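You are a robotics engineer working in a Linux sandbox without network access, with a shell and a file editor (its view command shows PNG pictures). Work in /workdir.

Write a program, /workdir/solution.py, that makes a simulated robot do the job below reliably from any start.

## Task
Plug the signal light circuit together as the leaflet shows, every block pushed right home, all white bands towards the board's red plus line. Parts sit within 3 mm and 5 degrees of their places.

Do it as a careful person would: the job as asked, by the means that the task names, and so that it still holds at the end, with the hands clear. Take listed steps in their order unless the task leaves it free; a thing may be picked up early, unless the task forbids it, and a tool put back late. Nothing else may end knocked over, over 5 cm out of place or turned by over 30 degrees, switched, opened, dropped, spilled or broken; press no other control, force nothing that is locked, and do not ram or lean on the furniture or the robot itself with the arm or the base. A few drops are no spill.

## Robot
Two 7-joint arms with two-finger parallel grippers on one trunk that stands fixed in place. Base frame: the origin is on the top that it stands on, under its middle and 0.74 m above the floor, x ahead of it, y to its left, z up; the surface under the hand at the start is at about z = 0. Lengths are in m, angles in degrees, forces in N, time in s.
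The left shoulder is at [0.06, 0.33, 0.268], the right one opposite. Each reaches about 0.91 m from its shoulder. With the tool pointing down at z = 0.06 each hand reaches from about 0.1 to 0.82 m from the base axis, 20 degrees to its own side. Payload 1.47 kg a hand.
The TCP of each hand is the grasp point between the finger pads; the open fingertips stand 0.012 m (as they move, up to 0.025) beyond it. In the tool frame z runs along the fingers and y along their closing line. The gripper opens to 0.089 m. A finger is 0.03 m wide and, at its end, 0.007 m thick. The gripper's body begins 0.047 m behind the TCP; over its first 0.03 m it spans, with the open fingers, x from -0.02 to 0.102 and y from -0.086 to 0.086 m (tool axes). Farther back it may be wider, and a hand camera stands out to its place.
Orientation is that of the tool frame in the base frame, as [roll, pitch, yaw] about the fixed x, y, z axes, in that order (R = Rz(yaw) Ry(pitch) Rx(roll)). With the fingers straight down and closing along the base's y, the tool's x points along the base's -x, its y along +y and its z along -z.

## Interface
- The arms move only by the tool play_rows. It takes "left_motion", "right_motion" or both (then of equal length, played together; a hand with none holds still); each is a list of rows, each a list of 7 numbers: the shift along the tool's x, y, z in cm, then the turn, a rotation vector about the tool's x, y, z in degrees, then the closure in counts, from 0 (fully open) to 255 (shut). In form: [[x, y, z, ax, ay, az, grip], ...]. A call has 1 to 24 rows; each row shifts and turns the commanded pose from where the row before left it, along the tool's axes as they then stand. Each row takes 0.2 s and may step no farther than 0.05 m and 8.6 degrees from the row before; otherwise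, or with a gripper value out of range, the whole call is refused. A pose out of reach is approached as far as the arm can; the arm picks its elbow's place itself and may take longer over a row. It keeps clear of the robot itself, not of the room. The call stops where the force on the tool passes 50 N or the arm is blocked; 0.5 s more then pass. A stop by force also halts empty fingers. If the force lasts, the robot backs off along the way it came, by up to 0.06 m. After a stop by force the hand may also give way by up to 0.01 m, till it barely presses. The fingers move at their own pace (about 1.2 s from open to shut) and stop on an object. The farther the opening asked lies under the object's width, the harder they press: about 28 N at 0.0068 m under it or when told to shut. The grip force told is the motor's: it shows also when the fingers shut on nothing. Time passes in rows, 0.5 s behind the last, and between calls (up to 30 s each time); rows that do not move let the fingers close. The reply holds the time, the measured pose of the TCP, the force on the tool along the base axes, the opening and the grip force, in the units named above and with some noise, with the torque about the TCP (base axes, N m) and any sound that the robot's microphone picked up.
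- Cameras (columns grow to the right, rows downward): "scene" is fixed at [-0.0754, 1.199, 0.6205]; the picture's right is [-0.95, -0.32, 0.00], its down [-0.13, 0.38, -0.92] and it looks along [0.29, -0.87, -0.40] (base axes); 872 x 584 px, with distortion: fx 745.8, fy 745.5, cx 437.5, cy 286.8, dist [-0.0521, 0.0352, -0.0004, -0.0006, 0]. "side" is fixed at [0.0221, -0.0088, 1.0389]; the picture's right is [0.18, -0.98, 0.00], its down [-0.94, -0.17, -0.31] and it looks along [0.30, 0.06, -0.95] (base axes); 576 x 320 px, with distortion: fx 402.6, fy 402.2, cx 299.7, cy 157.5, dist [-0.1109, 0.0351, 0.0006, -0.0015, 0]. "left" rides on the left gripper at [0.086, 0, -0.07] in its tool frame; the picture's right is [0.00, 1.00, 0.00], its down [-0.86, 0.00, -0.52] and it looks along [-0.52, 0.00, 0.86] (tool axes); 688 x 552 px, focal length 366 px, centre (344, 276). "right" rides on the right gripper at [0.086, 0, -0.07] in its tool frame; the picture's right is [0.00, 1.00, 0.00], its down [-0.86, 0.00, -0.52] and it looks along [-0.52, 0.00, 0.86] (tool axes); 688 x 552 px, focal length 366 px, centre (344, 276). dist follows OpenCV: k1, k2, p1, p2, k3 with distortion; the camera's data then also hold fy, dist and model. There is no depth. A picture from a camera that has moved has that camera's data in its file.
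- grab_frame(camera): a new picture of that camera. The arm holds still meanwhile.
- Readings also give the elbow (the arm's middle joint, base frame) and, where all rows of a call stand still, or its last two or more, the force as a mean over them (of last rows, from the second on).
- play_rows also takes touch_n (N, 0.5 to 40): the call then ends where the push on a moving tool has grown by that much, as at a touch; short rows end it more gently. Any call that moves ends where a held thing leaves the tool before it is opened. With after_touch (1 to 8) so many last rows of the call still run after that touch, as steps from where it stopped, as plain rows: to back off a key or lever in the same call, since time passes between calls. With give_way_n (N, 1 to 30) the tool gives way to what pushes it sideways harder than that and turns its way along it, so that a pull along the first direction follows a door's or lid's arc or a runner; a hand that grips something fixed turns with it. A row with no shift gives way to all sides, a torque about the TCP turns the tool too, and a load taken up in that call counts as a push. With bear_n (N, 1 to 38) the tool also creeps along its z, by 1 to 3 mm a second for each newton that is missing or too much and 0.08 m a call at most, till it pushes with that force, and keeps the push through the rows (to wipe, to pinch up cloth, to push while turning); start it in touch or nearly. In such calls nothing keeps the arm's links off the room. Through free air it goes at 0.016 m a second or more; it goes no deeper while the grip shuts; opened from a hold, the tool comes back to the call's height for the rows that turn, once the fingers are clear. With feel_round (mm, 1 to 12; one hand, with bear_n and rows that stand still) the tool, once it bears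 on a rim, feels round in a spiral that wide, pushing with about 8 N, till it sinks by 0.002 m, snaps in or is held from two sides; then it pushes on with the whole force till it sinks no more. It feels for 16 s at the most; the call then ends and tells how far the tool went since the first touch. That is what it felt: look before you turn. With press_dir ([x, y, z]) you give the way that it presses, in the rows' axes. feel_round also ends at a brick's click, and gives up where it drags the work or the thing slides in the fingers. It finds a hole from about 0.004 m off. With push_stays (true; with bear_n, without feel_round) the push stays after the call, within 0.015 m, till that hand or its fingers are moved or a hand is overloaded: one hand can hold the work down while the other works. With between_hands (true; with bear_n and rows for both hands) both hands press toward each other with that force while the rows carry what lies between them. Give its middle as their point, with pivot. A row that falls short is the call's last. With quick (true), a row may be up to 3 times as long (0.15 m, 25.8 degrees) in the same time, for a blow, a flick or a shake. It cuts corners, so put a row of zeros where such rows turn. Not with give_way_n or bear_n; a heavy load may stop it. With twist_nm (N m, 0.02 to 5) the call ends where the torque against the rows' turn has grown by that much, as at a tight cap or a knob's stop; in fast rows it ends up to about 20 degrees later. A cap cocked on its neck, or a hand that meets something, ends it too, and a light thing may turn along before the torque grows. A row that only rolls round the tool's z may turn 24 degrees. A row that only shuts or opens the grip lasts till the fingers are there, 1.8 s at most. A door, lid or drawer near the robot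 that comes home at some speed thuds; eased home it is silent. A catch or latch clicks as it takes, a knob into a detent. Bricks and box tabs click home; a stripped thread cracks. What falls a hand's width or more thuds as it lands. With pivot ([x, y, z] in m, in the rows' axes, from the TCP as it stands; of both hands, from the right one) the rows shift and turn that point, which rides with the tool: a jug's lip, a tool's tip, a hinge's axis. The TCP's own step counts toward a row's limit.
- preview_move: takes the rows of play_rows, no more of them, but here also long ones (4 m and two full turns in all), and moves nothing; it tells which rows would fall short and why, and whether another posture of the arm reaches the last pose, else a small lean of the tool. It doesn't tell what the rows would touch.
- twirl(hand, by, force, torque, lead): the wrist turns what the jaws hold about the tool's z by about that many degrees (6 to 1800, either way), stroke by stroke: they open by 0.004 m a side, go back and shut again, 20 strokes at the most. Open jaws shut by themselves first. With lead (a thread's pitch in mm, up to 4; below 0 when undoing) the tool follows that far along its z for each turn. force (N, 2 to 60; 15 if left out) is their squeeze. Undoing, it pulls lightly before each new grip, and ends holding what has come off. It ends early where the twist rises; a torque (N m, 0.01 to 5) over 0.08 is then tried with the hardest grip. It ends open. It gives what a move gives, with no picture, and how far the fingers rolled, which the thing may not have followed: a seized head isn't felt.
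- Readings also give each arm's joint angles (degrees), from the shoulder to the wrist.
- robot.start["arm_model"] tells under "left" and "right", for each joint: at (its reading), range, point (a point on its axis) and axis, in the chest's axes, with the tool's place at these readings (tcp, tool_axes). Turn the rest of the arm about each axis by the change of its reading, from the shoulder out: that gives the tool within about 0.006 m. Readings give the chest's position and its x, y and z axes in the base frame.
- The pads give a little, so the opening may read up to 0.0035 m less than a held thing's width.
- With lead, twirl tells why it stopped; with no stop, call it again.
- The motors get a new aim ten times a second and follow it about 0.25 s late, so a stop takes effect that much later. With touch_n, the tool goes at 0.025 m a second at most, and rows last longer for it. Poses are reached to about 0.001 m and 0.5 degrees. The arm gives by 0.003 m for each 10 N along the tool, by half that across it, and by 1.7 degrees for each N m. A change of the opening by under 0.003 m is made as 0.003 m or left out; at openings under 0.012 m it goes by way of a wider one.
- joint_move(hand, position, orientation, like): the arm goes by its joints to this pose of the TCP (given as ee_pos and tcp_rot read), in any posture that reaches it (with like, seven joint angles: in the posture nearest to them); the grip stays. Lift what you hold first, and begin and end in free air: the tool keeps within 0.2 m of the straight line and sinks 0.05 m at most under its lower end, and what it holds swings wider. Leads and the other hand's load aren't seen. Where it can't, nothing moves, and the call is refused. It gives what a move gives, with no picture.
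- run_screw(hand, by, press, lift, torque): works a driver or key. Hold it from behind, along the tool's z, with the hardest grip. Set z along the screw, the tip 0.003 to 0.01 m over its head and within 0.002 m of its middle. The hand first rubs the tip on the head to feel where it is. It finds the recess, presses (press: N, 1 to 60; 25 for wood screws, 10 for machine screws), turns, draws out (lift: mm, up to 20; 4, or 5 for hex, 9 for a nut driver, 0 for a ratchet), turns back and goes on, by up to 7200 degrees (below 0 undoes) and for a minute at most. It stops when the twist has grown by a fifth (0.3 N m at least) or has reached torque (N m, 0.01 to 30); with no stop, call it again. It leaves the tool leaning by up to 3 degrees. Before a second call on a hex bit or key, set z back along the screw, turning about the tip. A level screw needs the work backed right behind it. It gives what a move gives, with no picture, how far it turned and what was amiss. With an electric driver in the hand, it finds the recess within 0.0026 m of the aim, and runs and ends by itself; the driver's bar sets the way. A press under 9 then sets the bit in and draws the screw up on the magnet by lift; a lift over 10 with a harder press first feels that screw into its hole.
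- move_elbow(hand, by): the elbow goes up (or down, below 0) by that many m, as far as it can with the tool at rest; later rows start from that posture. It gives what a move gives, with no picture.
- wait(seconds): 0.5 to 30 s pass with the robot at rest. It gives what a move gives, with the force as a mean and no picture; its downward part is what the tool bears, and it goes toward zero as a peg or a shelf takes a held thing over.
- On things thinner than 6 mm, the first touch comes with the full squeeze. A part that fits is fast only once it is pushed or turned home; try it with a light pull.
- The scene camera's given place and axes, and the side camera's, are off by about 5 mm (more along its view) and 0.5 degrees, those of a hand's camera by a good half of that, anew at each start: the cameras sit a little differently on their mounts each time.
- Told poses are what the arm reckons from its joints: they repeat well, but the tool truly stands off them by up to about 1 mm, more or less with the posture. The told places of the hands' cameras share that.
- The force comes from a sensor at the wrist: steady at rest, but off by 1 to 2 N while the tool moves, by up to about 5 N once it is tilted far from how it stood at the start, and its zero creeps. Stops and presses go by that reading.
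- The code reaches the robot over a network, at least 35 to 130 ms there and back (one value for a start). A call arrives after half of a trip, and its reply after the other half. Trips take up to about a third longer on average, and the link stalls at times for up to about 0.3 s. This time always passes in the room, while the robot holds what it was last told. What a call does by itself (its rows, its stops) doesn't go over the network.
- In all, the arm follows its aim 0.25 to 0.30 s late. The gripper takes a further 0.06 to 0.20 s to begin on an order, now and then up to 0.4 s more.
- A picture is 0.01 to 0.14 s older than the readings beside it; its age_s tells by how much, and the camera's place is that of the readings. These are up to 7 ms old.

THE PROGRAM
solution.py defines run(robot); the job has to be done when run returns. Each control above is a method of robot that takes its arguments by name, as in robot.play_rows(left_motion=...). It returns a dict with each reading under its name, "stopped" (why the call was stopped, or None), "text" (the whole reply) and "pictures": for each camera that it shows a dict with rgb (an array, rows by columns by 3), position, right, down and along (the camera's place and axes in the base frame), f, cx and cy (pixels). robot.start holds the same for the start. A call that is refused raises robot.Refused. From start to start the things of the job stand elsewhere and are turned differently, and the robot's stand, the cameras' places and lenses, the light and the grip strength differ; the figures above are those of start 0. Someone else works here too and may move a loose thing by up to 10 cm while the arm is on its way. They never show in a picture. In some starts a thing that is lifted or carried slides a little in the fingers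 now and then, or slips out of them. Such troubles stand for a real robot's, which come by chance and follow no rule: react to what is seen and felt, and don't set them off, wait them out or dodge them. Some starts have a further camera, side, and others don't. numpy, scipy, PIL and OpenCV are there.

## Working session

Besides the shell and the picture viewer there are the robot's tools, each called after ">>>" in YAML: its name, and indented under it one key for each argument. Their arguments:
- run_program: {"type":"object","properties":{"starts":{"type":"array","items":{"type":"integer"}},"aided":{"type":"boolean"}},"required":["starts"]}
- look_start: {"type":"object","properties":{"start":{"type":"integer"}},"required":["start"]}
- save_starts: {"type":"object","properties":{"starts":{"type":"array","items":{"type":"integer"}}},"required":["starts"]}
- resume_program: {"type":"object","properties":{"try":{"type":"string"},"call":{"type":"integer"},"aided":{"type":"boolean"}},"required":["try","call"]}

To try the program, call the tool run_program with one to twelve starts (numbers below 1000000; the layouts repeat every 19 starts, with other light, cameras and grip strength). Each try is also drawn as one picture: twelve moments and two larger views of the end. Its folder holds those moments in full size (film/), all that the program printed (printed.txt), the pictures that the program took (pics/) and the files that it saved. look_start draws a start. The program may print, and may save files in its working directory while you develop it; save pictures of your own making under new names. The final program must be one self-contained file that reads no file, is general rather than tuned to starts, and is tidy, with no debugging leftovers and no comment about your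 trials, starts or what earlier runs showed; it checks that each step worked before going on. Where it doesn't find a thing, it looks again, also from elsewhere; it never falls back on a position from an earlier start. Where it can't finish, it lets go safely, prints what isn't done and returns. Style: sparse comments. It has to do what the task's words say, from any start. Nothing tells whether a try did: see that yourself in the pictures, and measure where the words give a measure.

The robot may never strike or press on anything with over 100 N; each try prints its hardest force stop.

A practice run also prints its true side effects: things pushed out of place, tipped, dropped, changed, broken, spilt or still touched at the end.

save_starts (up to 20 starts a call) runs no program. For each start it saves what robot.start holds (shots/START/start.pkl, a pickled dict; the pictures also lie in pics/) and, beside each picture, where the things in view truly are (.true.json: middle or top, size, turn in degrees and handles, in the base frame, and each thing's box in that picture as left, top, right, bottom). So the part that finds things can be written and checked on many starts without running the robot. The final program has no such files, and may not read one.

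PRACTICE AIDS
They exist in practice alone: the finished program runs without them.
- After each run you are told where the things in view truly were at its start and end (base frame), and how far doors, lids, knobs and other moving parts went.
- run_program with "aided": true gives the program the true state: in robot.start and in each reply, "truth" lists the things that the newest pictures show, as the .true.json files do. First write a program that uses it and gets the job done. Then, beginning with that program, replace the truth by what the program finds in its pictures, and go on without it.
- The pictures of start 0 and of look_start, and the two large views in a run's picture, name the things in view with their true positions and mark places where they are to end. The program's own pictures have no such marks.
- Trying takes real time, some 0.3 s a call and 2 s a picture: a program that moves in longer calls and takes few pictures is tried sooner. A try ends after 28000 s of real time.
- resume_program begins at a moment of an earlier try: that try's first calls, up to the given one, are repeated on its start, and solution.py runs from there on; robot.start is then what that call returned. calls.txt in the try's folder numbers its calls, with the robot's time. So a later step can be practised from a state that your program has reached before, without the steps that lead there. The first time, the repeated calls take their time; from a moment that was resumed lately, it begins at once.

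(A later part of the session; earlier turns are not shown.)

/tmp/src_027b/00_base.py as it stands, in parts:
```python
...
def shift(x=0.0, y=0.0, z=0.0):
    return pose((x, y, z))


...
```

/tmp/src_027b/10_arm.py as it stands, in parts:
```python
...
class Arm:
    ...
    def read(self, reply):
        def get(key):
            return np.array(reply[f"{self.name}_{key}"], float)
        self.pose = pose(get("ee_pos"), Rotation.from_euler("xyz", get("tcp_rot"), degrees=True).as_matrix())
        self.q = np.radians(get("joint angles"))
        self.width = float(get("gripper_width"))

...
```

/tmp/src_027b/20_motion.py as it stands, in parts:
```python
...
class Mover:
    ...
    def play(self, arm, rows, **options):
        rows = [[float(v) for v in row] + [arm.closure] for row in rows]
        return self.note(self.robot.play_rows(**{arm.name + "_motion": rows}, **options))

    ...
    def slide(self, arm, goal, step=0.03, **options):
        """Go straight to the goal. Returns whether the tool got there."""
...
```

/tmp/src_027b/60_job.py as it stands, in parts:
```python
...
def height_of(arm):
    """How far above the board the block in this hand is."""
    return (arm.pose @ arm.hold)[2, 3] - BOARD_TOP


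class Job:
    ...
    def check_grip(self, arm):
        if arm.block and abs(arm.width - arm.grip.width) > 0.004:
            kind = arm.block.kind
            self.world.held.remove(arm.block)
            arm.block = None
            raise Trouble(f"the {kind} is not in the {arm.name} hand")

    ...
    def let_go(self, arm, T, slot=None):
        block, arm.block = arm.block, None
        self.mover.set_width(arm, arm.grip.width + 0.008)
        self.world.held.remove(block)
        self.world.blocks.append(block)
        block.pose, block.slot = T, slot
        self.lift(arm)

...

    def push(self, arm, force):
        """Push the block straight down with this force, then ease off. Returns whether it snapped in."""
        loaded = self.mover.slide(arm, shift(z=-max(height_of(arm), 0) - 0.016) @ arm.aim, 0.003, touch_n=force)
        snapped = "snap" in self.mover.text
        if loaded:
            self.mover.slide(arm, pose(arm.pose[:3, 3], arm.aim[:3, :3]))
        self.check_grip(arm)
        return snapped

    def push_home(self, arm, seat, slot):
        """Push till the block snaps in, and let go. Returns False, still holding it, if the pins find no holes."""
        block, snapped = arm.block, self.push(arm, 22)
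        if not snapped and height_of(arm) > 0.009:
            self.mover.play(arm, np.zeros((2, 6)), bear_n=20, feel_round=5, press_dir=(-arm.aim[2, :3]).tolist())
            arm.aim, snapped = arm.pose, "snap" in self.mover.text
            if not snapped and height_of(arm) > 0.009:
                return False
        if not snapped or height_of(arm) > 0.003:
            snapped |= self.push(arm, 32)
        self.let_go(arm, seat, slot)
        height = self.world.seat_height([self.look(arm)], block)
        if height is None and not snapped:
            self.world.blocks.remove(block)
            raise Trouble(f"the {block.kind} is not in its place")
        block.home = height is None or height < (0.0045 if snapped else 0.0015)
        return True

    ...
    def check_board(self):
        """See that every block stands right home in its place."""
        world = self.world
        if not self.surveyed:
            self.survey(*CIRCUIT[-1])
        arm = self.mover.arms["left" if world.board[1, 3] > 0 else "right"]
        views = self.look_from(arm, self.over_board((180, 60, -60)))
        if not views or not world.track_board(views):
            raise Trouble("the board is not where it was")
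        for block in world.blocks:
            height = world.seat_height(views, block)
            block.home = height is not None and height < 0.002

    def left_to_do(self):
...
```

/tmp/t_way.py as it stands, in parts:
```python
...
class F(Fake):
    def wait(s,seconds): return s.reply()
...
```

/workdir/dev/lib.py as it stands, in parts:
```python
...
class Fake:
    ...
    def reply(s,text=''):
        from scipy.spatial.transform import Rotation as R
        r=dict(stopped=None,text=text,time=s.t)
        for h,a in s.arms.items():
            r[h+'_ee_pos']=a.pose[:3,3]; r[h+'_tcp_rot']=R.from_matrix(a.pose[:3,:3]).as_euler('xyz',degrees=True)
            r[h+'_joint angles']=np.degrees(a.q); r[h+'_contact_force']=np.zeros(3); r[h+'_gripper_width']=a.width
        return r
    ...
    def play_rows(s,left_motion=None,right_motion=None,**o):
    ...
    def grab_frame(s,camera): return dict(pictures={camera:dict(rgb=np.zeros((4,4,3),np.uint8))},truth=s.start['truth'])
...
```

>>> resume_program:
  try: "028_start134"
  call: 204
  aided: true

```text
start 134: the program ran to its end; ended at 339 s after 1 calls; force stops 0; side effects: none; picture: runs/029_start134/film.png
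truly, at the start (base frame, m): plug-in board middle [0.245, -0.006, 0.014], turned 9.0 degrees; battery block middle [0.162, -0.252, 0.01], turned -76.0 degrees; fuse block middle [0.22, 0.374, 0.011], turned 179.0 degrees; link block middle [0.305, -0.251, 0.029], turned -82.0 degrees; green button block middle [0.172, 0.252, 0.011], turned 60.0 degrees; resistor block middle [0.343, 0.233, 0.029], turned -90.0 degrees; green light block middle [0.354, -0.18, 0.033], turned -82.0 degrees; red button block middle [0.363, -0.243, 0.029], turned -82.0 degrees; resistor block middle [0.15, -0.186, 0.011], turned -125.0 degrees; red light block middle [0.174, 0.165, 0.011], turned -116.0 degrees; yellow button block middle [0.297, -0.188, 0.029], turned -82.0 degrees; resistor block middle [0.285, 0.233, 0.029], turned -90.0 degrees; yellow light block middle [0.425, 0.272, 0.011], turned 144.0 degrees; signal circuit leaflet middle [0.542, 0.118, 0.133], turned -92.0 degrees; black block rack middle [0.285, 0.265, 0.011], turned -90.0 degrees; blue block rack middle [0.301, -0.22, 0.011], turned -82.0 degrees
truly, at the end (base frame, m): plug-in board middle [0.244, -0.005, 0.014], turned 10.0 degrees; battery block middle [0.162, -0.252, 0.01], turned -76.0 degrees; fuse block middle [0.22, 0.374, 0.011], turned 179.0 degrees; link block middle [0.305, -0.251, 0.029], turned -82.0 degrees; green button block middle [0.228, -0.061, 0.035], turned -170.0 degrees; resistor block middle [0.279, 0.0, 0.035], turned -170.0 degrees; green light block middle [0.21, 0.042, 0.039], turned 10.0 degrees; red button block middle [0.288, -0.051, 0.035], turned 10.0 degrees; resistor block middle [0.15, -0.186, 0.011], turned -125.0 degrees; red light block middle [0.27, 0.052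, 0.04], turned 10.0 degrees; yellow button block middle [0.297, -0.188, 0.029], turned -82.0 degrees; resistor block middle [0.219, -0.01, 0.035], turned -170.0 degrees; yellow light block middle [0.425, 0.272, 0.011], turned 144.0 degrees; blue block rack middle [0.301, -0.22, 0.011], turned -82.0 degrees; signal circuit leaflet middle [0.542, 0.118, 0.133], turned -92.0 degrees; black block rack middle [0.285, 0.265, 0.011], turned -90.0 degrees
{'name': 'plug-in board', 'centre': [0.244, -0.005, 0.014], 'size': [0.27, 0.2, 0.028], 'yaw': 10.0, 'tilt': 0, 'foot_top_z': [0.0, 0.028]}
{'name': 'battery block', 'centre': [0.162, -0.252, 0.01], 'size': [0.021, 0.036, 0.079], 'yaw': -76.0, 'tilt': 92, 'foot_top_z': [-0.002, 0.022]}
{'name': 'fuse block', 'centre': [0.22, 0.374, 0.011], 'size': [0.021, 0.036, 0.044], 'yaw': 179.0, 'tilt': 90, 'foot_top_z': [0.0, 0.021]}
{'name': 'link block', 'centre': [0.305, -0.251, 0.029], 'size': [0.021, 0.036, 0.045], 'yaw': -82.0, 'tilt': 0, 'foot_top_z': [0.007, 0.052]}
{'name': 'green button block', 'centre': [0.228, -0.061, 0.035], 'size': [0.021, 0.036, 0.044], 'yaw': -170.0, 'tilt': 1, 'foot_top_z': [0.013, 0.058]}
{'name': 'resistor block', 'centre': [0.279, 0.0, 0.035], 'size': [0.021, 0.036, 0.044], 'yaw': -170.0, 'tilt': 0, 'foot_top_z': [0.013, 0.057]}
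{'name': 'green light block', 'centre': [0.21, 0.042, 0.039], 'size': [0.021, 0.036, 0.051], 'yaw': 10.0, 'tilt': 0, 'foot_top_z': [0.013, 0.064]}
{'name': 'red button block', 'centre': [0.288, -0.051, 0.035], 'size': [0.021, 0.036, 0.044], 'yaw': 10.0, 'tilt': 0, 'foot_top_z': [0.013, 0.057]}
{'name': 'resistor block', 'centre': [0.15, -0.186, 0.011], 'size': [0.021, 0.036, 0.044], 'yaw': -125.0, 'tilt': 90, 'foot_top_z': [0.0, 0.021]}
{'name': 'red light block', 'centre': [0.27, 0.052, 0.04], 'size': [0.021, 0.036, 0.051], 'yaw': 10.0, 'tilt': 0, 'foot_top_z': [0.014, 0.065]}
{'name': 'yellow button block', 'centre': [0.297, -0.188, 0.029], 'size': [0.021, 0.036, 0.044], 'yaw': -82.0, 'tilt': 0, 'foot_top_z': [0.007, 0.051]}
{'name': 'resistor block', 'centre': [0.219, -0.01, 0.035], 'size': [0.021, 0.036, 0.044], 'yaw': -170.0, 'tilt': 0, 'foot_top_z': [0.013, 0.057]}
{'name': 'yellow light block', 'centre': [0.425, 0.272, 0.011], 'size': [0.021, 0.036, 0.051], 'yaw': 144.0, 'tilt': 90, 'foot_top_z': [0.0, 0.021]}
{'name': 'blue block rack', 'centre': [0.301, -0.22, 0.011], 'size': [0.128, 0.184, 0.022], 'yaw': -82.0, 'tilt': 0, 'foot_top_z': [0.0, 0.022]}
{'name': 'signal circuit leaflet', 'centre': [0.542, 0.118, 0.133], 'size': [0.42, 0.193, 0.265], 'yaw': -92.0, 'tilt': 0, 'foot_top_z': [0.0, 0.265]}
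{'name': 'black block rack', 'centre': [0.285, 0.265, 0.011], 'size': [0.128, 0.184, 0.022], 'yaw': -90.0, 'tilt': 0, 'foot_top_z': [0.0, 0.022]}
```

```bash
cd /workdir; cat > solution.py <<'E'
def show(robot, tag, reply):
    frame = robot.grab_frame(camera="scene")
    light = [t for t in frame["truth"] if t["name"] == "red light block"]
    print(tag, reply["time"], reply["left_ee_pos"], reply["left_contact_force"], reply["left_gripper_width"], reply["stopped"],
          [(t["centre"], t["foot_top_z"], t["tilt"]) for t in light])
def run(robot):
    print(robot.start["text"][-900:])
    show(robot, "start", robot.start)
    show(robot, "wait", robot.wait(seconds=0.5))
    show(robot, "wait", robot.wait(seconds=0.5))
    show(robot, "still", robot.play_rows(left_motion=[[0,0,0,0,0,0,255]]*2))
    r = robot.play_rows(left_motion=[[0,0,0,0,0,0,255]]*2, bear_n=20)
    print(r["text"][-400:])
    show(robot, "bear", r)
    show(robot, "wait", robot.wait(seconds=0.5))
    show(robot, "open", robot.play_rows(left_motion=[[0,0,0,0,0,0,171]]))
    show(robot, "up", robot.play_rows(left_motion=[[0,0,-1.5,0,0,0,171]]*4))
E
```

```text
(no output)
```

>>> resume_program:
  try: "028_start134"
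  call: 164
  aided: true

```text
start 134: the program ran to its end; ended at 286 s after 15 calls; force stops 0; side effects: none; picture: runs/030_start134/film.png
truly, at the start (base frame, m): plug-in board middle [0.245, -0.006, 0.014], turned 9.0 degrees; battery block middle [0.162, -0.252, 0.01], turned -76.0 degrees; fuse block middle [0.22, 0.374, 0.011], turned 179.0 degrees; link block middle [0.305, -0.251, 0.029], turned -82.0 degrees; green button block middle [0.172, 0.252, 0.011], turned 60.0 degrees; resistor block middle [0.343, 0.233, 0.029], turned -90.0 degrees; green light block middle [0.354, -0.18, 0.033], turned -82.0 degrees; red button block middle [0.363, -0.243, 0.029], turned -82.0 degrees; resistor block middle [0.15, -0.186, 0.011], turned -125.0 degrees; red light block middle [0.174, 0.165, 0.011], turned -116.0 degrees; yellow button block middle [0.297, -0.188, 0.029], turned -82.0 degrees; resistor block middle [0.285, 0.233, 0.029], turned -90.0 degrees; yellow light block middle [0.425, 0.272, 0.011], turned 144.0 degrees; signal circuit leaflet middle [0.542, 0.118, 0.133], turned -92.0 degrees; black block rack middle [0.285, 0.265, 0.011], turned -90.0 degrees; blue block rack middle [0.301, -0.22, 0.011], turned -82.0 degrees
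truly, at the end (base frame, m): plug-in board middle [0.245, -0.006, 0.014], turned 9.0 degrees; battery block middle [0.162, -0.252, 0.01], turned -76.0 degrees; fuse block middle [0.22, 0.374, 0.011], turned 179.0 degrees; link block middle [0.305, -0.251, 0.029], turned -82.0 degrees; green button block middle [0.228, -0.062, 0.035], turned -171.0 degrees; resistor block middle [0.343, 0.233, 0.029], turned -90.0 degrees; green light block middle [0.211, 0.041, 0.039], turned 9.0 degrees; red button block middle [0.363, -0.243, 0.029], turned -82.0 degrees; resistor block middle [0.15, -0.186, 0.011], turned -125.0 degrees; red light block middle [0.271, 0.051, 0.039], turned 9.0 degrees; yellow button block middle [0.297, -0.188, 0.029], turned -82.0 degrees; resistor block middle [0.219, -0.01, 0.035], turned -171.0 degrees; yellow light block middle [0.425, 0.272, 0.011], turned 144.0 degrees; black block rack middle [0.285, 0.265, 0.011], turned -90.0 degrees; signal circuit leaflet middle [0.542, 0.118, 0.133], turned -92.0 degrees; blue block rack middle [0.301, -0.22, 0.011], turned -82.0 degrees
tcp_rot: [-179.9, -0.3, 99.3]
left_contact_force: [-0.9, -0.1, -1.0]
left_torque: [0.01, -0.02, 0.08]
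left_gripper_width: 0.0212
left_grip_force: 27.9
left_joint angles: [47.9, -3.0, 5.1, 153.1, 0.3, 30.3, 152.0]
left_elbow: [0.0809, 0.3001, 0.5629]
right_ee_pos: [0.3695, -0.1239, 0.3972]
right_tcp_rot: [-147.3, -2.8, -60.3]
right_contact_force: [0.6, -0.4, 0.1]
right_torque: [0.03, 0.05, 0.06]
right_gripper_width: 0.046
right_grip_force: 0.1
right_joint angles: [31.2, -45.5, 3.8, 139.4, -2.8, 53.6, 95.1]
right_elbow: [-0.0891, -0.4159, 0.511]
left joints allow a turn about the tool's z of: [330.0, -20.0]
chest position: [-0.0001, -0.0002, 0.2679]
chest axes: [[1.0, 0.0, -0.0001], [0.0, 1.0, 0.0], [0.0001, 0.0, 1.0]]
heard: snap
stopped in row 10 (left hand): the force on the tool changed by as much as was asked; the commanded pose now lies on the row's line, as far along as the tool got
start 275.8 [0.2711, 0.0509, 0.058] [-0.9, -0.1, -1.0] 0.0212 stopped in row 10 (left hand): the force on the tool changed by as much as was asked; the commanded pose now lies on the row's line, as far along as the tool got [([0.271, 0.052, 0.04], [0.014, 0.065], 1)]
wait 276.9 [0.2716, 0.0505, 0.0587] [-0.6, 1.7, -1.9] 0.0212 None [([0.271, 0.051, 0.04], [0.014, 0.066], 1)]
wait 278.1 [0.2717, 0.0505, 0.0588] [-0.6, 2.2, -1.5] 0.0212 None [([0.271, 0.051, 0.04], [0.015, 0.066], 1)]
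still 279.3 [0.2717, 0.0505, 0.0588] [-0.6, 2.1, -1.5] 0.0208 None [([0.271, 0.051, 0.04], [0.015, 0.066], 1)]

right_mean force: [0.59, -0.33, 0.11]
right_torque: [0.02, 0.05, 0.06]
right_gripper_width: 0.046
right_grip_force: 0.0
right_joint angles: [31.2, -45.5, 3.9, 139.4, -2.8, 53.6, 95.1]
right_elbow: [-0.0891, -0.4159, 0.511]
left joints allow a turn about the tool's z of: [320.0, -20.0]
chest position: [-0.0001, -0.0002, 0.2679]
chest axes: [[1.0, 0.0, 0.0002], [0.0, 1.0, 0.0], [-0.0002, 0.0, 1.0]]
bear 280.5 [0.2716, 0.0501, 0.0572] [-7.9, 10.1, 17.7] 0.0212 None [([0.271, 0.051, 0.039], [0.013, 0.064], 1)]
wait 281.8 [0.2715, 0.0501, 0.0572] [-7.9, 10.0, 17.5] 0.0208 None [([0.271, 0.051, 0.039], [0.013, 0.064], 1)]
open 284.2 [0.2715, 0.05, 0.0572] [0.0, -0.1, 0.0] 0.0288 None [([0.271, 0.051, 0.039], [0.013, 0.064], 1)]
up 285.9 [0.2719, 0.0503, 0.1101] [0.0, -0.4, -0.4] 0.0288 None [([0.271, 0.051, 0.039], [0.013, 0.064], 1)]
```

```bash
cd /workdir; cat > solution.py <<'E'
def show(robot, tag, reply):
    frame = robot.grab_frame(camera="scene")
    light = [t for t in frame["truth"] if t["name"] == "red light block"]
    print(tag, reply["time"], reply["left_ee_pos"], reply["left_contact_force"], reply["left_gripper_width"], reply["stopped"],
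          [l for l in reply["text"].split("\n") if "heard" in l], [(t["centre"], t["foot_top_z"], t["tilt"]) for t in light])
def run(robot):
    show(robot, "bear", robot.play_rows(left_motion=[[0,0,0,0,0,0,255]]*2, bear_n=24, push_stays=True))
    for k in range(9):
        show(robot, "pull", robot.play_rows(left_motion=[[0,0,-0.15,0,0,0,255], [0,0,0,0,0,0,255], [0,0,0,0,0,0,255]]))
    show(robot, "bear", robot.play_rows(left_motion=[[0,0,0,0,0,0,255]]*2, bear_n=24, push_stays=True))
    show(robot, "bear", robot.play_rows(left_motion=[[0,0,0,0,0,0,255]]*2, bear_n=24, push_stays=True))
    show(robot, "open", robot.play_rows(left_motion=[[0,0,0,0,0,0,171]]))
    show(robot, "up", robot.play_rows(left_motion=[[0,0,-1.5,0,0,0,171]]*4))
E
```

```text
(no output)
```

>>> resume_program:
  try: "028_start134"
  call: 164
  aided: true

```text
start 134: the program ran to its end; ended at 294 s after 28 calls; force stops 1, the hardest at 50 N; side effects: none; picture: runs/031_start134/film.png
truly, at the start (base frame, m): plug-in board middle [0.245, -0.006, 0.014], turned 9.0 degrees; battery block middle [0.162, -0.252, 0.01], turned -76.0 degrees; fuse block middle [0.22, 0.374, 0.011], turned 179.0 degrees; link block middle [0.305, -0.251, 0.029], turned -82.0 degrees; green button block middle [0.172, 0.252, 0.011], turned 60.0 degrees; resistor block middle [0.343, 0.233, 0.029], turned -90.0 degrees; green light block middle [0.354, -0.18, 0.033], turned -82.0 degrees; red button block middle [0.363, -0.243, 0.029], turned -82.0 degrees; resistor block middle [0.15, -0.186, 0.011], turned -125.0 degrees; red light block middle [0.174, 0.165, 0.011], turned -116.0 degrees; yellow button block middle [0.297, -0.188, 0.029], turned -82.0 degrees; resistor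 block middle [0.285, 0.233, 0.029], turned -90.0 degrees; yellow light block middle [0.425, 0.272, 0.011], turned 144.0 degrees; signal circuit leaflet middle [0.542, 0.118, 0.133], turned -92.0 degrees; black block rack middle [0.285, 0.265, 0.011], turned -90.0 degrees; blue block rack middle [0.301, -0.22, 0.011], turned -82.0 degrees
truly, at the end (base frame, m): plug-in board middle [0.245, -0.006, 0.014], turned 9.0 degrees; battery block middle [0.162, -0.252, 0.01], turned -76.0 degrees; fuse block middle [0.22, 0.374, 0.011], turned 179.0 degrees; link block middle [0.305, -0.251, 0.029], turned -82.0 degrees; green button block middle [0.228, -0.062, 0.035], turned -171.0 degrees; resistor block middle [0.343, 0.233, 0.029], turned -90.0 degrees; green light block middle [0.211, 0.041, 0.039], turned 9.0 degrees; red button block middle [0.363, -0.243, 0.029], turned -82.0 degrees; resistor block middle [0.15, -0.186, 0.011], turned -125.0 degrees; red light block middle [0.271, 0.05, 0.039], turned 9.0 degrees; yellow button block middle [0.297, -0.188, 0.029], turned -82.0 degrees; resistor block middle [0.22, -0.01, 0.035], turned -171.0 degrees; yellow light block middle [0.425, 0.272, 0.011], turned 144.0 degrees; black block rack middle [0.285, 0.265, 0.011], turned -90.0 degrees; signal circuit leaflet middle [0.542, 0.118, 0.133], turned -92.0 degrees; blue block rack middle [0.301, -0.22, 0.011], turned -82.0 degrees
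bear 276.8 [0.2711, 0.0507, 0.0572] [-9.3, 10.5, 19.4] 0.0212 None [] [([0.271, 0.051, 0.039], [0.013, 0.064], 1)]
pull 278.1 [0.2709, 0.0505, 0.0571] [-9.9, 11.6, 22.2] 0.0212 None [] [([0.27, 0.051, 0.039], [0.013, 0.064], 0)]
pull 279.4 [0.2709, 0.0505, 0.0571] [-9.1, 11.2, 19.9] 0.0212 None [] [([0.27, 0.051, 0.039], [0.013, 0.064], 0)]
pull 280.8 [0.2709, 0.0505, 0.0571] [-7.6, 9.2, 14.7] 0.0212 None [] [([0.27, 0.051, 0.039], [0.013, 0.064], 0)]
pull 282.1 [0.2708, 0.0505, 0.0571] [-7.0, 8.2, 12.1] 0.0212 None [] [([0.27, 0.051, 0.039], [0.013, 0.064], 0)]
pull 283.7 [0.2708, 0.0505, 0.0571] [-5.3, 6.2, 6.7] 0.0212 None [] [([0.27, 0.051, 0.039], [0.013, 0.064], 0)]
pull 285.0 [0.2708, 0.0505, 0.0571] [-4.8, 5.2, 4.0] 0.0208 None [] [([0.27, 0.051, 0.039], [0.013, 0.064], 0)]
pull 286.4 [0.2708, 0.0505, 0.0571] [-3.1, 3.4, -0.1] 0.0208 None [] [([0.27, 0.051, 0.039], [0.013, 0.064], 0)]
pull 287.7 [0.2708, 0.0505, 0.0571] [-2.3, 2.3, -0.1] 0.0208 None [] [([0.27, 0.051, 0.039], [0.013, 0.064], 0)]
pull 289.0 [0.2715, 0.0502, 0.0581] [-0.4, 1.1, -2.7] 0.0208 None [] [([0.271, 0.051, 0.04], [0.014, 0.065], 0)]
bear 290.2 [0.2719, 0.0499, 0.057] [-7.9, 10.0, 18.6] 0.0208 None [] [([0.272, 0.05, 0.039], [0.013, 0.064], 0)]
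bear 291.3 [0.2719, 0.0498, 0.057] [-9.4, 12.0, 23.9] 0.0208 None [] [([0.272, 0.05, 0.039], [0.013, 0.064], 0)]
open 292.5 [0.2736, 0.0473, 0.0533] [-0.6, -0.6, 0.3] 0.0232 stopped in row 1 (left hand): the force on the tool passed its limit at 50 N (the readings are from after the stop); the commanded pose is now the measured one [] [([0.271, 0.05, 0.039], [0.013, 0.064], 0)]
up 294.0 [0.2733, 0.0482, 0.1132] [0.1, -0.2, -0.2] 0.0291 None [] [([0.271, 0.05, 0.039], [0.013, 0.064], 0)]
```

```bash
cd /workdir; cat > solution.py <<'E'
def show(robot, tag, reply):
    frame = robot.grab_frame(camera="scene")
    light = [t for t in frame["truth"] if t["name"] == "red light block"]
    print(tag, reply["time"], reply["left_ee_pos"], reply["left_contact_force"], reply["left_gripper_width"], reply["stopped"],
          [l for l in reply["text"].split("\n") if "heard" in l or "command" in l], [(t["centre"], t["foot_top_z"], t["tilt"]) for t in light])
Z = [0,0,0,0,0,0,255]
def run(robot):
    show(robot, "bear", robot.play_rows(left_motion=[Z]*2, bear_n=20))
    show(robot, "still", robot.play_rows(left_motion=[Z]))
    show(robot, "wait", robot.wait(seconds=0.5))
    for k in range(14):
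        r = robot.play_rows(left_motion=[[0,0,-0.15,0,0,0,255], Z, Z])
        show(robot, "pull", r)
        if r["left_ee_pos"][2] > 0.063: break
    show(robot, "bear", robot.play_rows(left_motion=[Z]*2, bear_n=20))
    show(robot, "bear", robot.play_rows(left_motion=[Z]*2, bear_n=20))
    show(robot, "still", robot.play_rows(left_motion=[Z]))
    show(robot, "open", robot.play_rows(left_motion=[[0,0,0,0,0,0,171]]))
    show(robot, "up", robot.play_rows(left_motion=[[0,0,-1.5,0,0,0,171]]*4))
E
```

```text
(no output)
```

>>> resume_program:
  try: "028_start134"
  call: 164
  aided: true

```text
start 134: the program ran to its end; ended at 299 s after 36 calls; force stops 0; side effects: none; picture: runs/032_start134/film.png
truly, at the start (base frame, m): plug-in board middle [0.245, -0.006, 0.014], turned 9.0 degrees; battery block middle [0.162, -0.252, 0.01], turned -76.0 degrees; fuse block middle [0.22, 0.374, 0.011], turned 179.0 degrees; link block middle [0.305, -0.251, 0.029], turned -82.0 degrees; green button block middle [0.172, 0.252, 0.011], turned 60.0 degrees; resistor block middle [0.343, 0.233, 0.029], turned -90.0 degrees; green light block middle [0.354, -0.18, 0.033], turned -82.0 degrees; red button block middle [0.363, -0.243, 0.029], turned -82.0 degrees; resistor block middle [0.15, -0.186, 0.011], turned -125.0 degrees; red light block middle [0.174, 0.165, 0.011], turned -116.0 degrees; yellow button block middle [0.297, -0.188, 0.029], turned -82.0 degrees; resistor block middle [0.285, 0.233, 0.029], turned -90.0 degrees; yellow light block middle [0.425, 0.272, 0.011], turned 144.0 degrees; signal circuit leaflet middle [0.542, 0.118, 0.133], turned -92.0 degrees; black block rack middle [0.285, 0.265, 0.011], turned -90.0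 degrees; blue block rack middle [0.301, -0.22, 0.011], turned -82.0 degrees
truly, at the end (base frame, m): plug-in board middle [0.245, -0.006, 0.014], turned 9.0 degrees; battery block middle [0.162, -0.252, 0.01], turned -76.0 degrees; fuse block middle [0.22, 0.374, 0.011], turned 179.0 degrees; link block middle [0.305, -0.251, 0.029], turned -82.0 degrees; green button block middle [0.228, -0.062, 0.035], turned -171.0 degrees; resistor block middle [0.343, 0.233, 0.029], turned -90.0 degrees; green light block middle [0.211, 0.041, 0.039], turned 9.0 degrees; red button block middle [0.363, -0.243, 0.029], turned -82.0 degrees; resistor block middle [0.15, -0.186, 0.011], turned -125.0 degrees; red light block middle [0.272, 0.051, 0.039], turned 9.0 degrees; yellow button block middle [0.297, -0.188, 0.029], turned -82.0 degrees; resistor block middle [0.22, -0.01, 0.035], turned -171.0 degrees; yellow light block middle [0.425, 0.272, 0.011], turned 144.0 degrees; black block rack middle [0.285, 0.265, 0.011], turned -90.0 degrees; signal circuit leaflet middle [0.542, 0.118, 0.133], turned -92.0 degrees; blue block rack middle [0.301, -0.22, 0.011], turned -82.0 degrees
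bear 276.8 [0.2711, 0.0507, 0.0572] [-9.3, 10.5, 19.4] 0.0212 None [] [([0.271, 0.051, 0.039], [0.013, 0.064], 1)]
still 277.7 [0.2711, 0.0507, 0.0572] [-9.4, 10.5, 19.3] 0.0212 None [] [([0.271, 0.051, 0.039], [0.013, 0.064], 1)]
wait 278.9 [0.2711, 0.0507, 0.0572] [-9.4, 10.5, 19.3] 0.0212 None [] [([0.271, 0.051, 0.039], [0.013, 0.064], 1)]
pull 280.3 [0.271, 0.0506, 0.0571] [-8.1, 10.0, 16.6] 0.0212 None [] [([0.27, 0.051, 0.039], [0.013, 0.064], 1)]
pull 281.6 [0.271, 0.0506, 0.0571] [-6.8, 8.0, 11.4] 0.0212 None [] [([0.27, 0.051, 0.039], [0.013, 0.064], 1)]
pull 283.0 [0.271, 0.0506, 0.0571] [-6.0, 6.9, 8.7] 0.0208 None [] [([0.27, 0.051, 0.039], [0.013, 0.064], 0)]
pull 284.4 [0.2709, 0.0506, 0.0571] [-4.5, 5.1, 3.5] 0.0208 None [] [([0.27, 0.051, 0.039], [0.013, 0.064], 0)]
pull 285.7 [0.2709, 0.0506, 0.0571] [-3.6, 4.0, 0.9] 0.0208 None [] [([0.27, 0.051, 0.039], [0.013, 0.064], 0)]
pull 287.0 [0.2709, 0.0507, 0.0571] [-1.8, 2.2, -0.2] 0.0208 None [] [([0.27, 0.051, 0.039], [0.013, 0.064], 0)]
pull 288.4 [0.2715, 0.0502, 0.0573] [-0.2, 1.3, -2.6] 0.0208 None [] [([0.271, 0.051, 0.039], [0.013, 0.064], 0)]
pull 289.7 [0.272, 0.0501, 0.0593] [0.1, 0.0, -2.3] 0.0208 None [] [([0.272, 0.051, 0.041], [0.015, 0.066], 0)]
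pull 291.0 [0.2718, 0.0501, 0.063] [-0.9, 1.1, 0.0] 0.0208 None [] [([0.272, 0.051, 0.045], [0.019, 0.07], 0)]
pull 292.4 [0.272, 0.0502, 0.0639] [0.2, -0.3, -0.1] 0.0208 None [] [([0.272, 0.051, 0.045], [0.02, 0.071], 0)]
bear 293.5 [0.2719, 0.05, 0.061] [-5.1, 6.5, 17.0] 0.0208 None [] [([0.272, 0.05, 0.043], [0.017, 0.068], 0)]
bear 294.7 [0.2718, 0.05, 0.057] [-3.4, 4.2, 10.0] 0.0208 None [] [([0.272, 0.051, 0.039], [0.013, 0.064], 0)]
still 295.6 [0.2718, 0.05, 0.057] [-3.5, 4.3, 9.9] 0.0208 None [] [([0.272, 0.051, 0.039], [0.013, 0.064], 0)]
open 297.4 [0.2718, 0.05, 0.057] [0.1, -0.5, 0.0] 0.0288 None [] [([0.272, 0.051, 0.039], [0.013, 0.064], 0)]
up 298.9 [0.2716, 0.0502, 0.1131] [-0.1, -0.3, -0.3] 0.0288 None [] [([0.272, 0.051, 0.039], [0.013, 0.064], 0)]
```

```bash
cd /workdir; cat > solution.py <<'E'
import numpy as np
def show(robot, tag, reply):
    frame = robot.grab_frame(camera="scene")
    p = np.array(reply["left_ee_pos"])
    near = min((t for t in frame["truth"] if "block" in t["name"] and "rack" not in t["name"]), key=lambda t: np.linalg.norm(p - t["centre"]))
    board = [t for t in frame["truth"] if "board" in t["name"]]
    print(tag, reply["time"], reply["left_ee_pos"], reply["left_contact_force"], reply["left_gripper_width"], reply["stopped"] and reply["stopped"][:40],
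          [l for l in reply["text"].split("\n") if "heard" in l], [(t["name"][:8], t["foot_top_z"], t["tilt"]) for t in [near] + board])
Z = [0,0,0,0,0,0,255]
def pull(robot):
    for k in range(14):
        r = robot.play_rows(left_motion=[[0,0,-0.15,0,0,0,255], Z, Z])
        show(robot, "pull", r)
        if r["left_ee_pos"][2] > 0.064: break
def run(robot):
    show(robot, "start", robot.start)
    pull(robot)
    show(robot, "push", robot.play_rows(left_motion=[[0,0,0.3,0,0,0,255]]*10, touch_n=22))
    pull(robot)
    show(robot, "push", robot.play_rows(left_motion=[[0,0,0.3,0,0,0,255]]*10, touch_n=22))
    show(robot, "open", robot.play_rows(left_motion=[[0,0,0,0,0,0,171]]))
    show(robot, "up", robot.play_rows(left_motion=[[0,0,-1.5,0,0,0,171]]*4))
E
```

```text
(no output)
```

>>> resume_program:
  try: "028_start134"
  call: 181
  aided: true

```text
start 134: the program ran to its end; ended at 321 s after 23 calls; force stops 0; side effects: none; picture: runs/033_start134/film.png
truly, at the start (base frame, m): plug-in board middle [0.245, -0.006, 0.014], turned 9.0 degrees; battery block middle [0.162, -0.252, 0.01], turned -76.0 degrees; fuse block middle [0.22, 0.374, 0.011], turned 179.0 degrees; link block middle [0.305, -0.251, 0.029], turned -82.0 degrees; green button block middle [0.172, 0.252, 0.011], turned 60.0 degrees; resistor block middle [0.343, 0.233, 0.029], turned -90.0 degrees; green light block middle [0.354, -0.18, 0.033], turned -82.0 degrees; red button block middle [0.363, -0.243, 0.029], turned -82.0 degrees; resistor block middle [0.15, -0.186, 0.011], turned -125.0 degrees; red light block middle [0.174, 0.165, 0.011], turned -116.0 degrees; yellow button block middle [0.297, -0.188, 0.029], turned -82.0 degrees; resistor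 block middle [0.285, 0.233, 0.029], turned -90.0 degrees; yellow light block middle [0.425, 0.272, 0.011], turned 144.0 degrees; signal circuit leaflet middle [0.542, 0.118, 0.133], turned -92.0 degrees; black block rack middle [0.285, 0.265, 0.011], turned -90.0 degrees; blue block rack middle [0.301, -0.22, 0.011], turned -82.0 degrees
truly, at the end (base frame, m): plug-in board middle [0.244, -0.004, 0.014], turned 10.0 degrees; battery block middle [0.162, -0.252, 0.01], turned -76.0 degrees; fuse block middle [0.22, 0.374, 0.011], turned 179.0 degrees; link block middle [0.305, -0.251, 0.029], turned -82.0 degrees; green button block middle [0.228, -0.06, 0.035], turned -170.0 degrees; resistor block middle [0.279, 0.001, 0.037], turned -170.0 degrees; green light block middle [0.21, 0.042, 0.039], turned 10.0 degrees; red button block middle [0.363, -0.243, 0.029], turned -82.0 degrees; resistor block middle [0.15, -0.186, 0.011], turned -125.0 degrees; red light block middle [0.27, 0.053, 0.04], turned 10.0 degrees; yellow button block middle [0.297, -0.188, 0.029], turned -82.0 degrees; resistor block middle [0.219, -0.009, 0.035], turned -170.0 degrees; yellow light block middle [0.425, 0.272, 0.011], turned 144.0 degrees; blue block rack middle [0.301, -0.22, 0.011], turned -82.0 degrees; signal circuit leaflet middle [0.542, 0.118, 0.133], turned -92.0 degrees; black block rack middle [0.285, 0.265, 0.011], turned -90.0 degrees
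start 304.4 [0.2795, -0.001, 0.0573] [-0.5, -0.6, 0.7] 0.0208 stopped in row 11 (left hand): the force ['heard: snap'] [('resistor', [0.013, 0.057], 0), ('plug-in ', [0.0, 0.028], 0)]
pull 305.8 [0.2795, -0.0009, 0.0574] [0.2, -3.9, -3.2] 0.0208 None [] [('resistor', [0.013, 0.057], 0), ('plug-in ', [0.0, 0.028], 0)]
pull 307.1 [0.2791, -0.0004, 0.0578] [1.0, -4.4, -6.8] 0.0208 None [] [('resistor', [0.013, 0.057], 0), ('plug-in ', [0.0, 0.028], 0)]
pull 308.5 [0.2792, -0.0002, 0.0582] [0.1, -3.4, -7.6] 0.0208 None [] [('resistor', [0.014, 0.058], 0), ('plug-in ', [0.0, 0.028], 0)]
pull 309.8 [0.2792, 0.0005, 0.0588] [0.2, -3.1, -8.9] 0.0208 None [] [('resistor', [0.014, 0.058], 0), ('plug-in ', [0.0, 0.028], 0)]
pull 311.2 [0.2792, 0.0, 0.0642] [-2.4, 1.2, -2.7] 0.0208 None [] [('resistor', [0.02, 0.064], 0), ('plug-in ', [0.0, 0.028], 0)]
push 313.1 [0.2793, 0.0004, 0.059] [-0.4, 0.1, -6.7] 0.0208 stopped in row 6 (left hand): the force  [] [('resistor', [0.015, 0.059], 0), ('plug-in ', [0.0, 0.028], 0)]
pull 314.4 [0.2794, 0.0004, 0.0604] [-2.7, -0.9, -8.4] 0.0208 None [] [('resistor', [0.016, 0.06], 1), ('plug-in ', [0.0, 0.028], 0)]
pull 315.7 [0.2795, 0.0002, 0.0642] [-2.7, 1.4, -3.1] 0.0208 None [] [('resistor', [0.02, 0.064], 0), ('plug-in ', [0.0, 0.028], 0)]
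push 317.5 [0.2793, 0.0003, 0.0596] [-1.2, 0.5, -6.0] 0.0208 stopped in row 5 (left hand): the force  [] [('resistor', [0.015, 0.059], 1), ('plug-in ', [0.0, 0.028], 0)]
open 319.5 [0.2795, -0.0, 0.0599] [-0.1, -0.5, -0.2] 0.0288 None [] [('resistor', [0.015, 0.059], 1), ('plug-in ', [0.0, 0.028], 0)]
up 321.1 [0.2794, 0.0003, 0.1219] [0.2, -0.5, -0.3] 0.0288 None [] [('resistor', [0.015, 0.059], 1), ('plug-in ', [0.0, 0.028], 0)]
```

```bash
cd /workdir; grep -h "touch_n': 32" runs/02[1-8]_*/log.txt | cut -c1-200; echo; python3 - <<'E'
import re,glob,numpy as np,collections
one,three=[],[]
for f in glob.glob('/workdir/runs/02[1-8]_*/log.txt'):
    for l in open(f):
        m=re.search(r' home \[([^\]]*)\] (.*) (True|False) z(\S+)',l)
        if m: (three if ',' in m[1] else one).append((float(m[4]),m[2],f.split('/')[3]))
for n,v in (('one',one),('three',three)):
    z=np.array([x[0] for x in v]); print(n,len(z),z.mean().round(2),z.std().round(2),sorted(v)[-8:])
E
grep -n "def read" -A8 src/10_arm.py
```

```text
  61  107.3   rows right 7 [0.   0.   1.91 0.   0.   0.  ] 255 {'touch_n': 32} -> [0.3147, 0.1231, 0.0562] [-7.3, -10.9, 25.0] 0.0207 heard: snap
 149  239.6   rows left 7 [-0.08  0.    1.87  0.    0.    0.  ] 255 {'touch_n': 32} -> [0.35, 0.1175, 0.0575] [-0.8, 0.8, 0.6] 0.0208 heard: snap | stopped in row 6 (left hand): the force on the tool 

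one 372 -0.55 0.77 [(1.5, 'red button', '027_start128'), (1.5, 'red button', '028_start135'), (1.6, 'green button', '027_start127'), (1.6, 'yellow button', '021_start101'), (1.7, 'green button', '028_start135'), (2.0, 'red light', '027_start128'), (2.2, 'yellow button', '028_start134'), (2.7, 'red light', '027_start129')]
three 372 -0.41 0.46 [(0.5, 'link', '021_start109'), (0.5, 'yellow button', '028_start134'), (0.6, 'fuse', '027_start126'), (0.6, 'fuse', '028_start141'), (0.6, 'green light', '021_start102'), (0.6, 'green light', '027_start131'), (0.6, 'resistor', '028_start141'), (0.7, 'resistor', '021_start109')]
83:    def read(self, reply):
84-        def get(key):
85-            return np.array(reply[f"{self.name}_{key}"], float)
86-        self.pose = pose(get("ee_pos"), Rotation.from_euler("xyz", get("tcp_rot"), degrees=True).as_matrix())
87-        self.q = np.radians(get("joint angles"))
88-        self.width = float(get("gripper_width"))
89-
90-    @property
91-    def load(self):
```

```bash
cd /workdir; python3 - <<'E'
import re
p='src/10_arm.py'; s=open(p).read()
s=s.replace('''        self.width = float(get("gripper_width"))
''','''        self.width, self.force = float(get("gripper_width")), get("contact_force")
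''')
open(p,'w').write(s)
p='src/60_job.py'; s=open(p).read()
old=s[s.index("    def push(self, arm, force):"):s.index("        self.let_go(arm, seat, slot)\n")]
new='''    def press(self, arm, force, **options):
        """Bear straight down on the block with this force. Returns whether it snapped in."""
        self.mover.play(arm, np.zeros((4, 6)), bear_n=force, press_dir=(-arm.aim[2, :3]).tolist(), **options)
        arm.aim = arm.pose
        self.check_grip(arm)
        return "snap" in self.mover.text

    def ease_off(self, arm, unloaded):
        """Take the push off in steps that stop short of a pull, which would draw the block up again."""
        for _ in range(6):
            push = arm.force[2] - unloaded
            if push > 4:
                self.mover.slide(arm, shift(z=0.2 * MM * push) @ arm.aim)
        arm.aim = arm.pose

    def push_home(self, arm, seat, slot):
        """Push the block right home and let go. Returns False, still holding it, if the pins find no holes."""
        block, unloaded = arm.block, arm.force[2]
        self.mover.slide(arm, shift(z=-max(height_of(arm), 0) - 0.016) @ arm.aim, 0.003, touch_n=22)
        self.check_grip(arm)
        snapped = "snap" in self.mover.text
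        if not snapped and height_of(arm) > 0.009:
            snapped = self.press(arm, 20, feel_round=5)
            if not snapped and height_of(arm) > 0.009:
                return False
        snapped |= self.press(arm, 20 if snapped and height_of(arm) < 0.003 else 32)
        self.ease_off(arm, unloaded)
'''
s=s.replace(old,new)
s=s.replace("block.home = height is not None and height < 0.002\n","block.home = height is not None and height < 0.0012\n")
open(p,'w').write(s)
E
sed -n '/def press(self/,/def press_again/p' src/60_job.py; grep -n "force" dev/lib.py dev/t_job.py | head; sed -n 1,80p dev/t_job.py
```

```text
    def press(self, arm, force, **options):
        """Bear straight down on the block with this force. Returns whether it snapped in."""
        self.mover.play(arm, np.zeros((4, 6)), bear_n=force, press_dir=(-arm.aim[2, :3]).tolist(), **options)
        arm.aim = arm.pose
        self.check_grip(arm)
        return "snap" in self.mover.text

    def ease_off(self, arm, unloaded):
        """Take the push off in steps that stop short of a pull, which would draw the block up again."""
        for _ in range(6):
            push = arm.force[2] - unloaded
            if push > 4:
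                self.mover.slide(arm, shift(z=0.2 * MM * push) @ arm.aim)
        arm.aim = arm.pose

    def push_home(self, arm, seat, slot):
        """Push the block right home and let go. Returns False, still holding it, if the pins find no holes."""
        block, unloaded = arm.block, arm.force[2]
        self.mover.slide(arm, shift(z=-max(height_of(arm), 0) - 0.016) @ arm.aim, 0.003, touch_n=22)
        self.check_grip(arm)
        snapped = "snap" in self.mover.text
        if not snapped and height_of(arm) > 0.009:
            snapped = self.press(arm, 20, feel_round=5)
            if not snapped and height_of(arm) > 0.009:
                return False
        snapped |= self.press(arm, 20 if snapped and height_of(arm) < 0.003 else 32)
        self.ease_off(arm, unloaded)
        self.let_go(arm, seat, slot)
        height = self.world.seat_height([self.look(arm)], block)
        if height is None and not snapped:
            self.world.blocks.remove(block)
            raise Trouble(f"the {block.kind} is not in its place")
        block.home = height is None or height < (0.0045 if snapped else 0.0015)
        return True

    def press_again(self, block):
dev/lib.py:22:            r[h+'_joint angles']=np.degrees(a.q); r[h+'_contact_force']=np.zeros(3); r[h+'_gripper_width']=a.width
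import sys,time; sys.path.insert(0,'/workdir/dev')
from lib import *
np.set_printoptions(linewidth=200,precision=3,suppress=True)
ns=build(); globals().update(ns)
class F(Fake):
    want=0.0
    def wait(s,seconds): s.t+=seconds; return s.reply()
    def play_rows(s,**k):
        h='left' if 'left_motion' in k else 'right'; rows=k[h+'_motion']; a=s.arms[h]; w0=a.width; c0=getattr(a,'c',0)
        r=Fake.play_rows(s,**k); a.c=rows[-1][6]
        a.width=(w0 if c0==255 else s.want) if a.c==255 else min(0.0887,0.0893-0.000352*a.c)
        r=s.reply(r['text']+(' snap' if k.get('touch_n')==22 else ''))
        if r['text'].startswith('short'): print('   SHORT',h,a.pose[:3,3],np.degrees(a.q).round())
        if k.get('touch_n')==3: r['stopped']="touch row's line"
        return r
    def grab_frame(s,camera): return dict(pictures={camera:dict(rgb=np.zeros((40,40,3),np.uint8),f=366,cx=344,cy=276)})
for s in map(int,sys.argv[1:]):
    r=F(s,ns); J=Job(r); w=J.world; t0=time.time()
    _,fx,lf=pickle.load(open(f'/tmp/calib{s}.pkl','rb')); first=[1]
    def find_board(v): w.fixtures.setdefault('board',fx['board']); return True
    def find_leaflet(v): w.leaflet=lf
    def find_racks(v): w.fixtures.update(fx)
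    def find_blocks(v):
        w.blocks=[Block(k,T) for k,T,r in pickle.load(open(f'/workdir/dev/blocks{s}.pkl','rb'))] if first else keep[0]
        first.clear()
    keep=[None]; sv=J.survey
    def survey(*a): keep[0]=list(w.blocks); sv(*a)
    J.survey=survey
    w.find_board,w.find_leaflet,w.find_racks,w.find_blocks=find_board,find_leaflet,find_racks,find_blocks
    w.calibrate=w.track_board=w.find_again=lambda *a:True; w.seat_height=lambda *a:0.0
    J.check_hold=lambda *a:None
    co=J.close_on
    def close_on(arm,block,grip): r.want=grip.width; co(arm,block,grip); r.want=0
    J.close_on=close_on
    J.run()
    print(s,'sim %.0f real %.0f calls %d joint %d'%(r.t,time.time()-t0,len(r.log),sum(l[1]=='joint' for l in r.log)),flush=True)
```

```bash
cd /workdir; cat > solution.py <<'E'
import numpy as np
def run(robot):
    h = min(("left", "right"), key=lambda h: robot.start[h + "_ee_pos"][2])
    def go(tag, rows, **k):
        reply = robot.play_rows(**{h + "_motion": rows}, **k) if rows else robot.start
        frame = robot.grab_frame(camera="scene")
        p = np.array(reply[h + "_ee_pos"])
        near = min((t for t in frame["truth"] if "block" in t["name"] and "rack" not in t["name"]), key=lambda t: np.linalg.norm(p - t["centre"]))
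        print(tag, reply["time"], p, reply[h + "_contact_force"], reply[h + "_gripper_width"], reply["stopped"] and reply["stopped"][:40],
              [l for l in reply["text"].split("\n") if "heard" in l], near["name"], near["centre"][2], near["foot_top_z"], near["tilt"])
        return reply[h + "_contact_force"][2]
    Z = [0,0,0,0,0,0,255]
    go("start", None)
    f = go("bear", [Z]*4, bear_n=20)
    while f > 4:
        f = go("ease", [[0,0,-0.02*f,0,0,0,255]])
    go("open", [[0,0,0,0,0,0,171]])
    go("up", [[0,0,-1.5,0,0,0,171]]*4)
E
```

```text
(no output)
```

>>> resume_program:
  try: "028_start134"
  call: 164
  aided: true

```text
start 134: the program ran to its end; ended at 284 s after 13 calls; force stops 0; side effects: none; picture: runs/034_start134/film.png
truly, at the start (base frame, m): plug-in board middle [0.245, -0.006, 0.014], turned 9.0 degrees; battery block middle [0.162, -0.252, 0.01], turned -76.0 degrees; fuse block middle [0.22, 0.374, 0.011], turned 179.0 degrees; link block middle [0.305, -0.251, 0.029], turned -82.0 degrees; green button block middle [0.172, 0.252, 0.011], turned 60.0 degrees; resistor block middle [0.343, 0.233, 0.029], turned -90.0 degrees; green light block middle [0.354, -0.18, 0.033], turned -82.0 degrees; red button block middle [0.363, -0.243, 0.029], turned -82.0 degrees; resistor block middle [0.15, -0.186, 0.011], turned -125.0 degrees; red light block middle [0.174, 0.165, 0.011], turned -116.0 degrees; yellow button block middle [0.297, -0.188, 0.029], turned -82.0 degrees; resistor block middle [0.285, 0.233, 0.029], turned -90.0 degrees; yellow light block middle [0.425, 0.272, 0.011], turned 144.0 degrees; signal circuit leaflet middle [0.542, 0.118, 0.133], turned -92.0 degrees; black block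 rack middle [0.285, 0.265, 0.011], turned -90.0 degrees; blue block rack middle [0.301, -0.22, 0.011], turned -82.0 degrees
truly, at the end (base frame, m): plug-in board middle [0.245, -0.006, 0.014], turned 10.0 degrees; battery block middle [0.162, -0.252, 0.01], turned -76.0 degrees; fuse block middle [0.22, 0.374, 0.011], turned 179.0 degrees; link block middle [0.305, -0.251, 0.029], turned -82.0 degrees; green button block middle [0.228, -0.062, 0.035], turned -170.0 degrees; resistor block middle [0.343, 0.233, 0.029], turned -90.0 degrees; green light block middle [0.21, 0.041, 0.039], turned 10.0 degrees; red button block middle [0.363, -0.243, 0.029], turned -82.0 degrees; resistor block middle [0.15, -0.186, 0.011], turned -125.0 degrees; red light block middle [0.271, 0.051, 0.039], turned 10.0 degrees; yellow button block middle [0.297, -0.188, 0.029], turned -82.0 degrees; resistor block middle [0.219, -0.01, 0.035], turned -170.0 degrees; yellow light block middle [0.425, 0.272, 0.011], turned 144.0 degrees; black block rack middle [0.285, 0.265, 0.011], turned -90.0 degrees; signal circuit leaflet middle [0.542, 0.118, 0.133], turned -92.0 degrees; blue block rack middle [0.301, -0.22, 0.011], turned -82.0 degrees
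start 275.8 [0.2711 0.0509 0.058 ] [-0.9, -0.1, -1.0] 0.0212 stopped in row 10 (left hand): the force ['heard: snap'] red light block 0.04 [0.014, 0.065] 1
bear 277.3 [0.2713 0.0505 0.0572] [-10.1, 11.9, 21.2] 0.0212 None [] red light block 0.039 [0.013, 0.064] 1
ease 278.2 [0.2711 0.0504 0.0571] [-7.2, 8.2, 11.1] 0.0212 None [] red light block 0.039 [0.013, 0.064] 1
ease 279.2 [0.2711 0.0504 0.0571] [-5.5, 6.3, 5.9] 0.0212 None [] red light block 0.039 [0.013, 0.064] 0
ease 280.1 [0.2712 0.0505 0.0572] [-3.5, 4.5, 0.5] 0.0212 None [] red light block 0.039 [0.013, 0.064] 1
open 282.5 [0.2712 0.0504 0.0571] [0.1, -0.3, -0.2] 0.0288 None [] red light block 0.039 [0.013, 0.064] 0
up 284.0 [0.2716 0.0503 0.1167] [-0.1, -0.3, -0.2] 0.0288 None [] red light block 0.039 [0.013, 0.064] 0
```

>>> resume_program:
  try: "028_start141"
  call: 103
  aided: true

```text
start 141: the program ran to its end; ended at 176 s after 13 calls; force stops 0; side effects: none; picture: runs/035_start141/film.png
truly, at the start (base frame, m): plug-in board middle [0.247, 0.001, 0.014], turned 15.0 degrees; battery block middle [0.185, -0.348, 0.01], turned 133.0 degrees; fuse block middle [0.285, 0.252, 0.029], turned -92.0 degrees; link block middle [0.285, -0.307, 0.029], turned -90.0 degrees; green button block middle [0.227, 0.254, 0.029], turned -92.0 degrees; resistor block middle [0.341, 0.186, 0.029], turned -92.0 degrees; green light block middle [0.395, -0.242, 0.011], turned 86.0 degrees; red button block middle [0.343, -0.307, 0.029], turned -90.0 degrees; resistor block middle [0.163, -0.237, 0.011], turned 88.0 degrees; red light block middle [0.142, 0.192, 0.011], turned -159.0 degrees; yellow button block middle [0.315, -0.187, 0.011], turned 99.0 degrees; resistor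 block middle [0.283, 0.188, 0.029], turned -92.0 degrees; yellow light block middle [0.343, 0.25, 0.033], turned 88.0 degrees; signal circuit leaflet middle [0.547, -0.029, 0.133], turned -85.0 degrees; blue block rack middle [0.285, -0.275, 0.011], turned -90.0 degrees; black block rack middle [0.284, 0.22, 0.011], turned -92.0 degrees
truly, at the end (base frame, m): plug-in board middle [0.247, 0.0, 0.014], turned 15.0 degrees; battery block middle [0.185, -0.348, 0.01], turned 133.0 degrees; fuse block middle [0.285, 0.252, 0.029], turned -92.0 degrees; link block middle [0.285, -0.307, 0.029], turned -90.0 degrees; green button block middle [0.227, 0.254, 0.029], turned -92.0 degrees; resistor block middle [0.341, 0.186, 0.029], turned -92.0 degrees; green light block middle [0.208, 0.044, 0.039], turned 15.0 degrees; red button block middle [0.343, -0.307, 0.029], turned -90.0 degrees; resistor block middle [0.163, -0.237, 0.011], turned 88.0 degrees; red light block middle [0.142, 0.192, 0.011], turned -159.0 degrees; yellow button block middle [0.315, -0.187, 0.011], turned 99.0 degrees; resistor block middle [0.221, -0.006, 0.035], turned -165.0 degrees; yellow light block middle [0.343, 0.25, 0.033], turned 88.0 degrees; black block rack middle [0.284, 0.22, 0.011], turned -92.0 degrees; blue block rack middle [0.285, -0.275, 0.011], turned -90.0 degrees; signal circuit leaflet middle [0.547, -0.029, 0.133], turned -85.0 degrees
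start 167.8 [ 0.2217 -0.0059  0.0577] [1.0, 0.3, -8.2] 0.0209 stopped in row 10 (right hand): the forc ['heard: snap'] resistor block 0.036 [0.014, 0.058] 0
bear 169.3 [ 0.2217 -0.0055  0.057 ] [-5.0, -12.3, 21.2] 0.0209 None [] resistor block 0.035 [0.013, 0.057] 0
ease 170.2 [ 0.2215 -0.0055  0.057 ] [-2.9, -7.4, 10.0] 0.0209 None [] resistor block 0.035 [0.013, 0.057] 0
ease 171.2 [ 0.2216 -0.0055  0.057 ] [-3.8, -5.4, 5.3] 0.0209 None [] resistor block 0.035 [0.013, 0.057] 0
ease 172.1 [ 0.2216 -0.0055  0.057 ] [-3.4, -4.4, 2.9] 0.0209 None [] resistor block 0.035 [0.013, 0.057] 0
open 174.3 [ 0.2216 -0.0055  0.057 ] [0.1, -0.3, -0.2] 0.0288 None [] resistor block 0.035 [0.013, 0.057] 0
up 175.8 [ 0.222  -0.0057  0.1161] [0.3, -1.2, -0.1] 0.0288 None [] resistor block 0.035 [0.013, 0.057] 0
```

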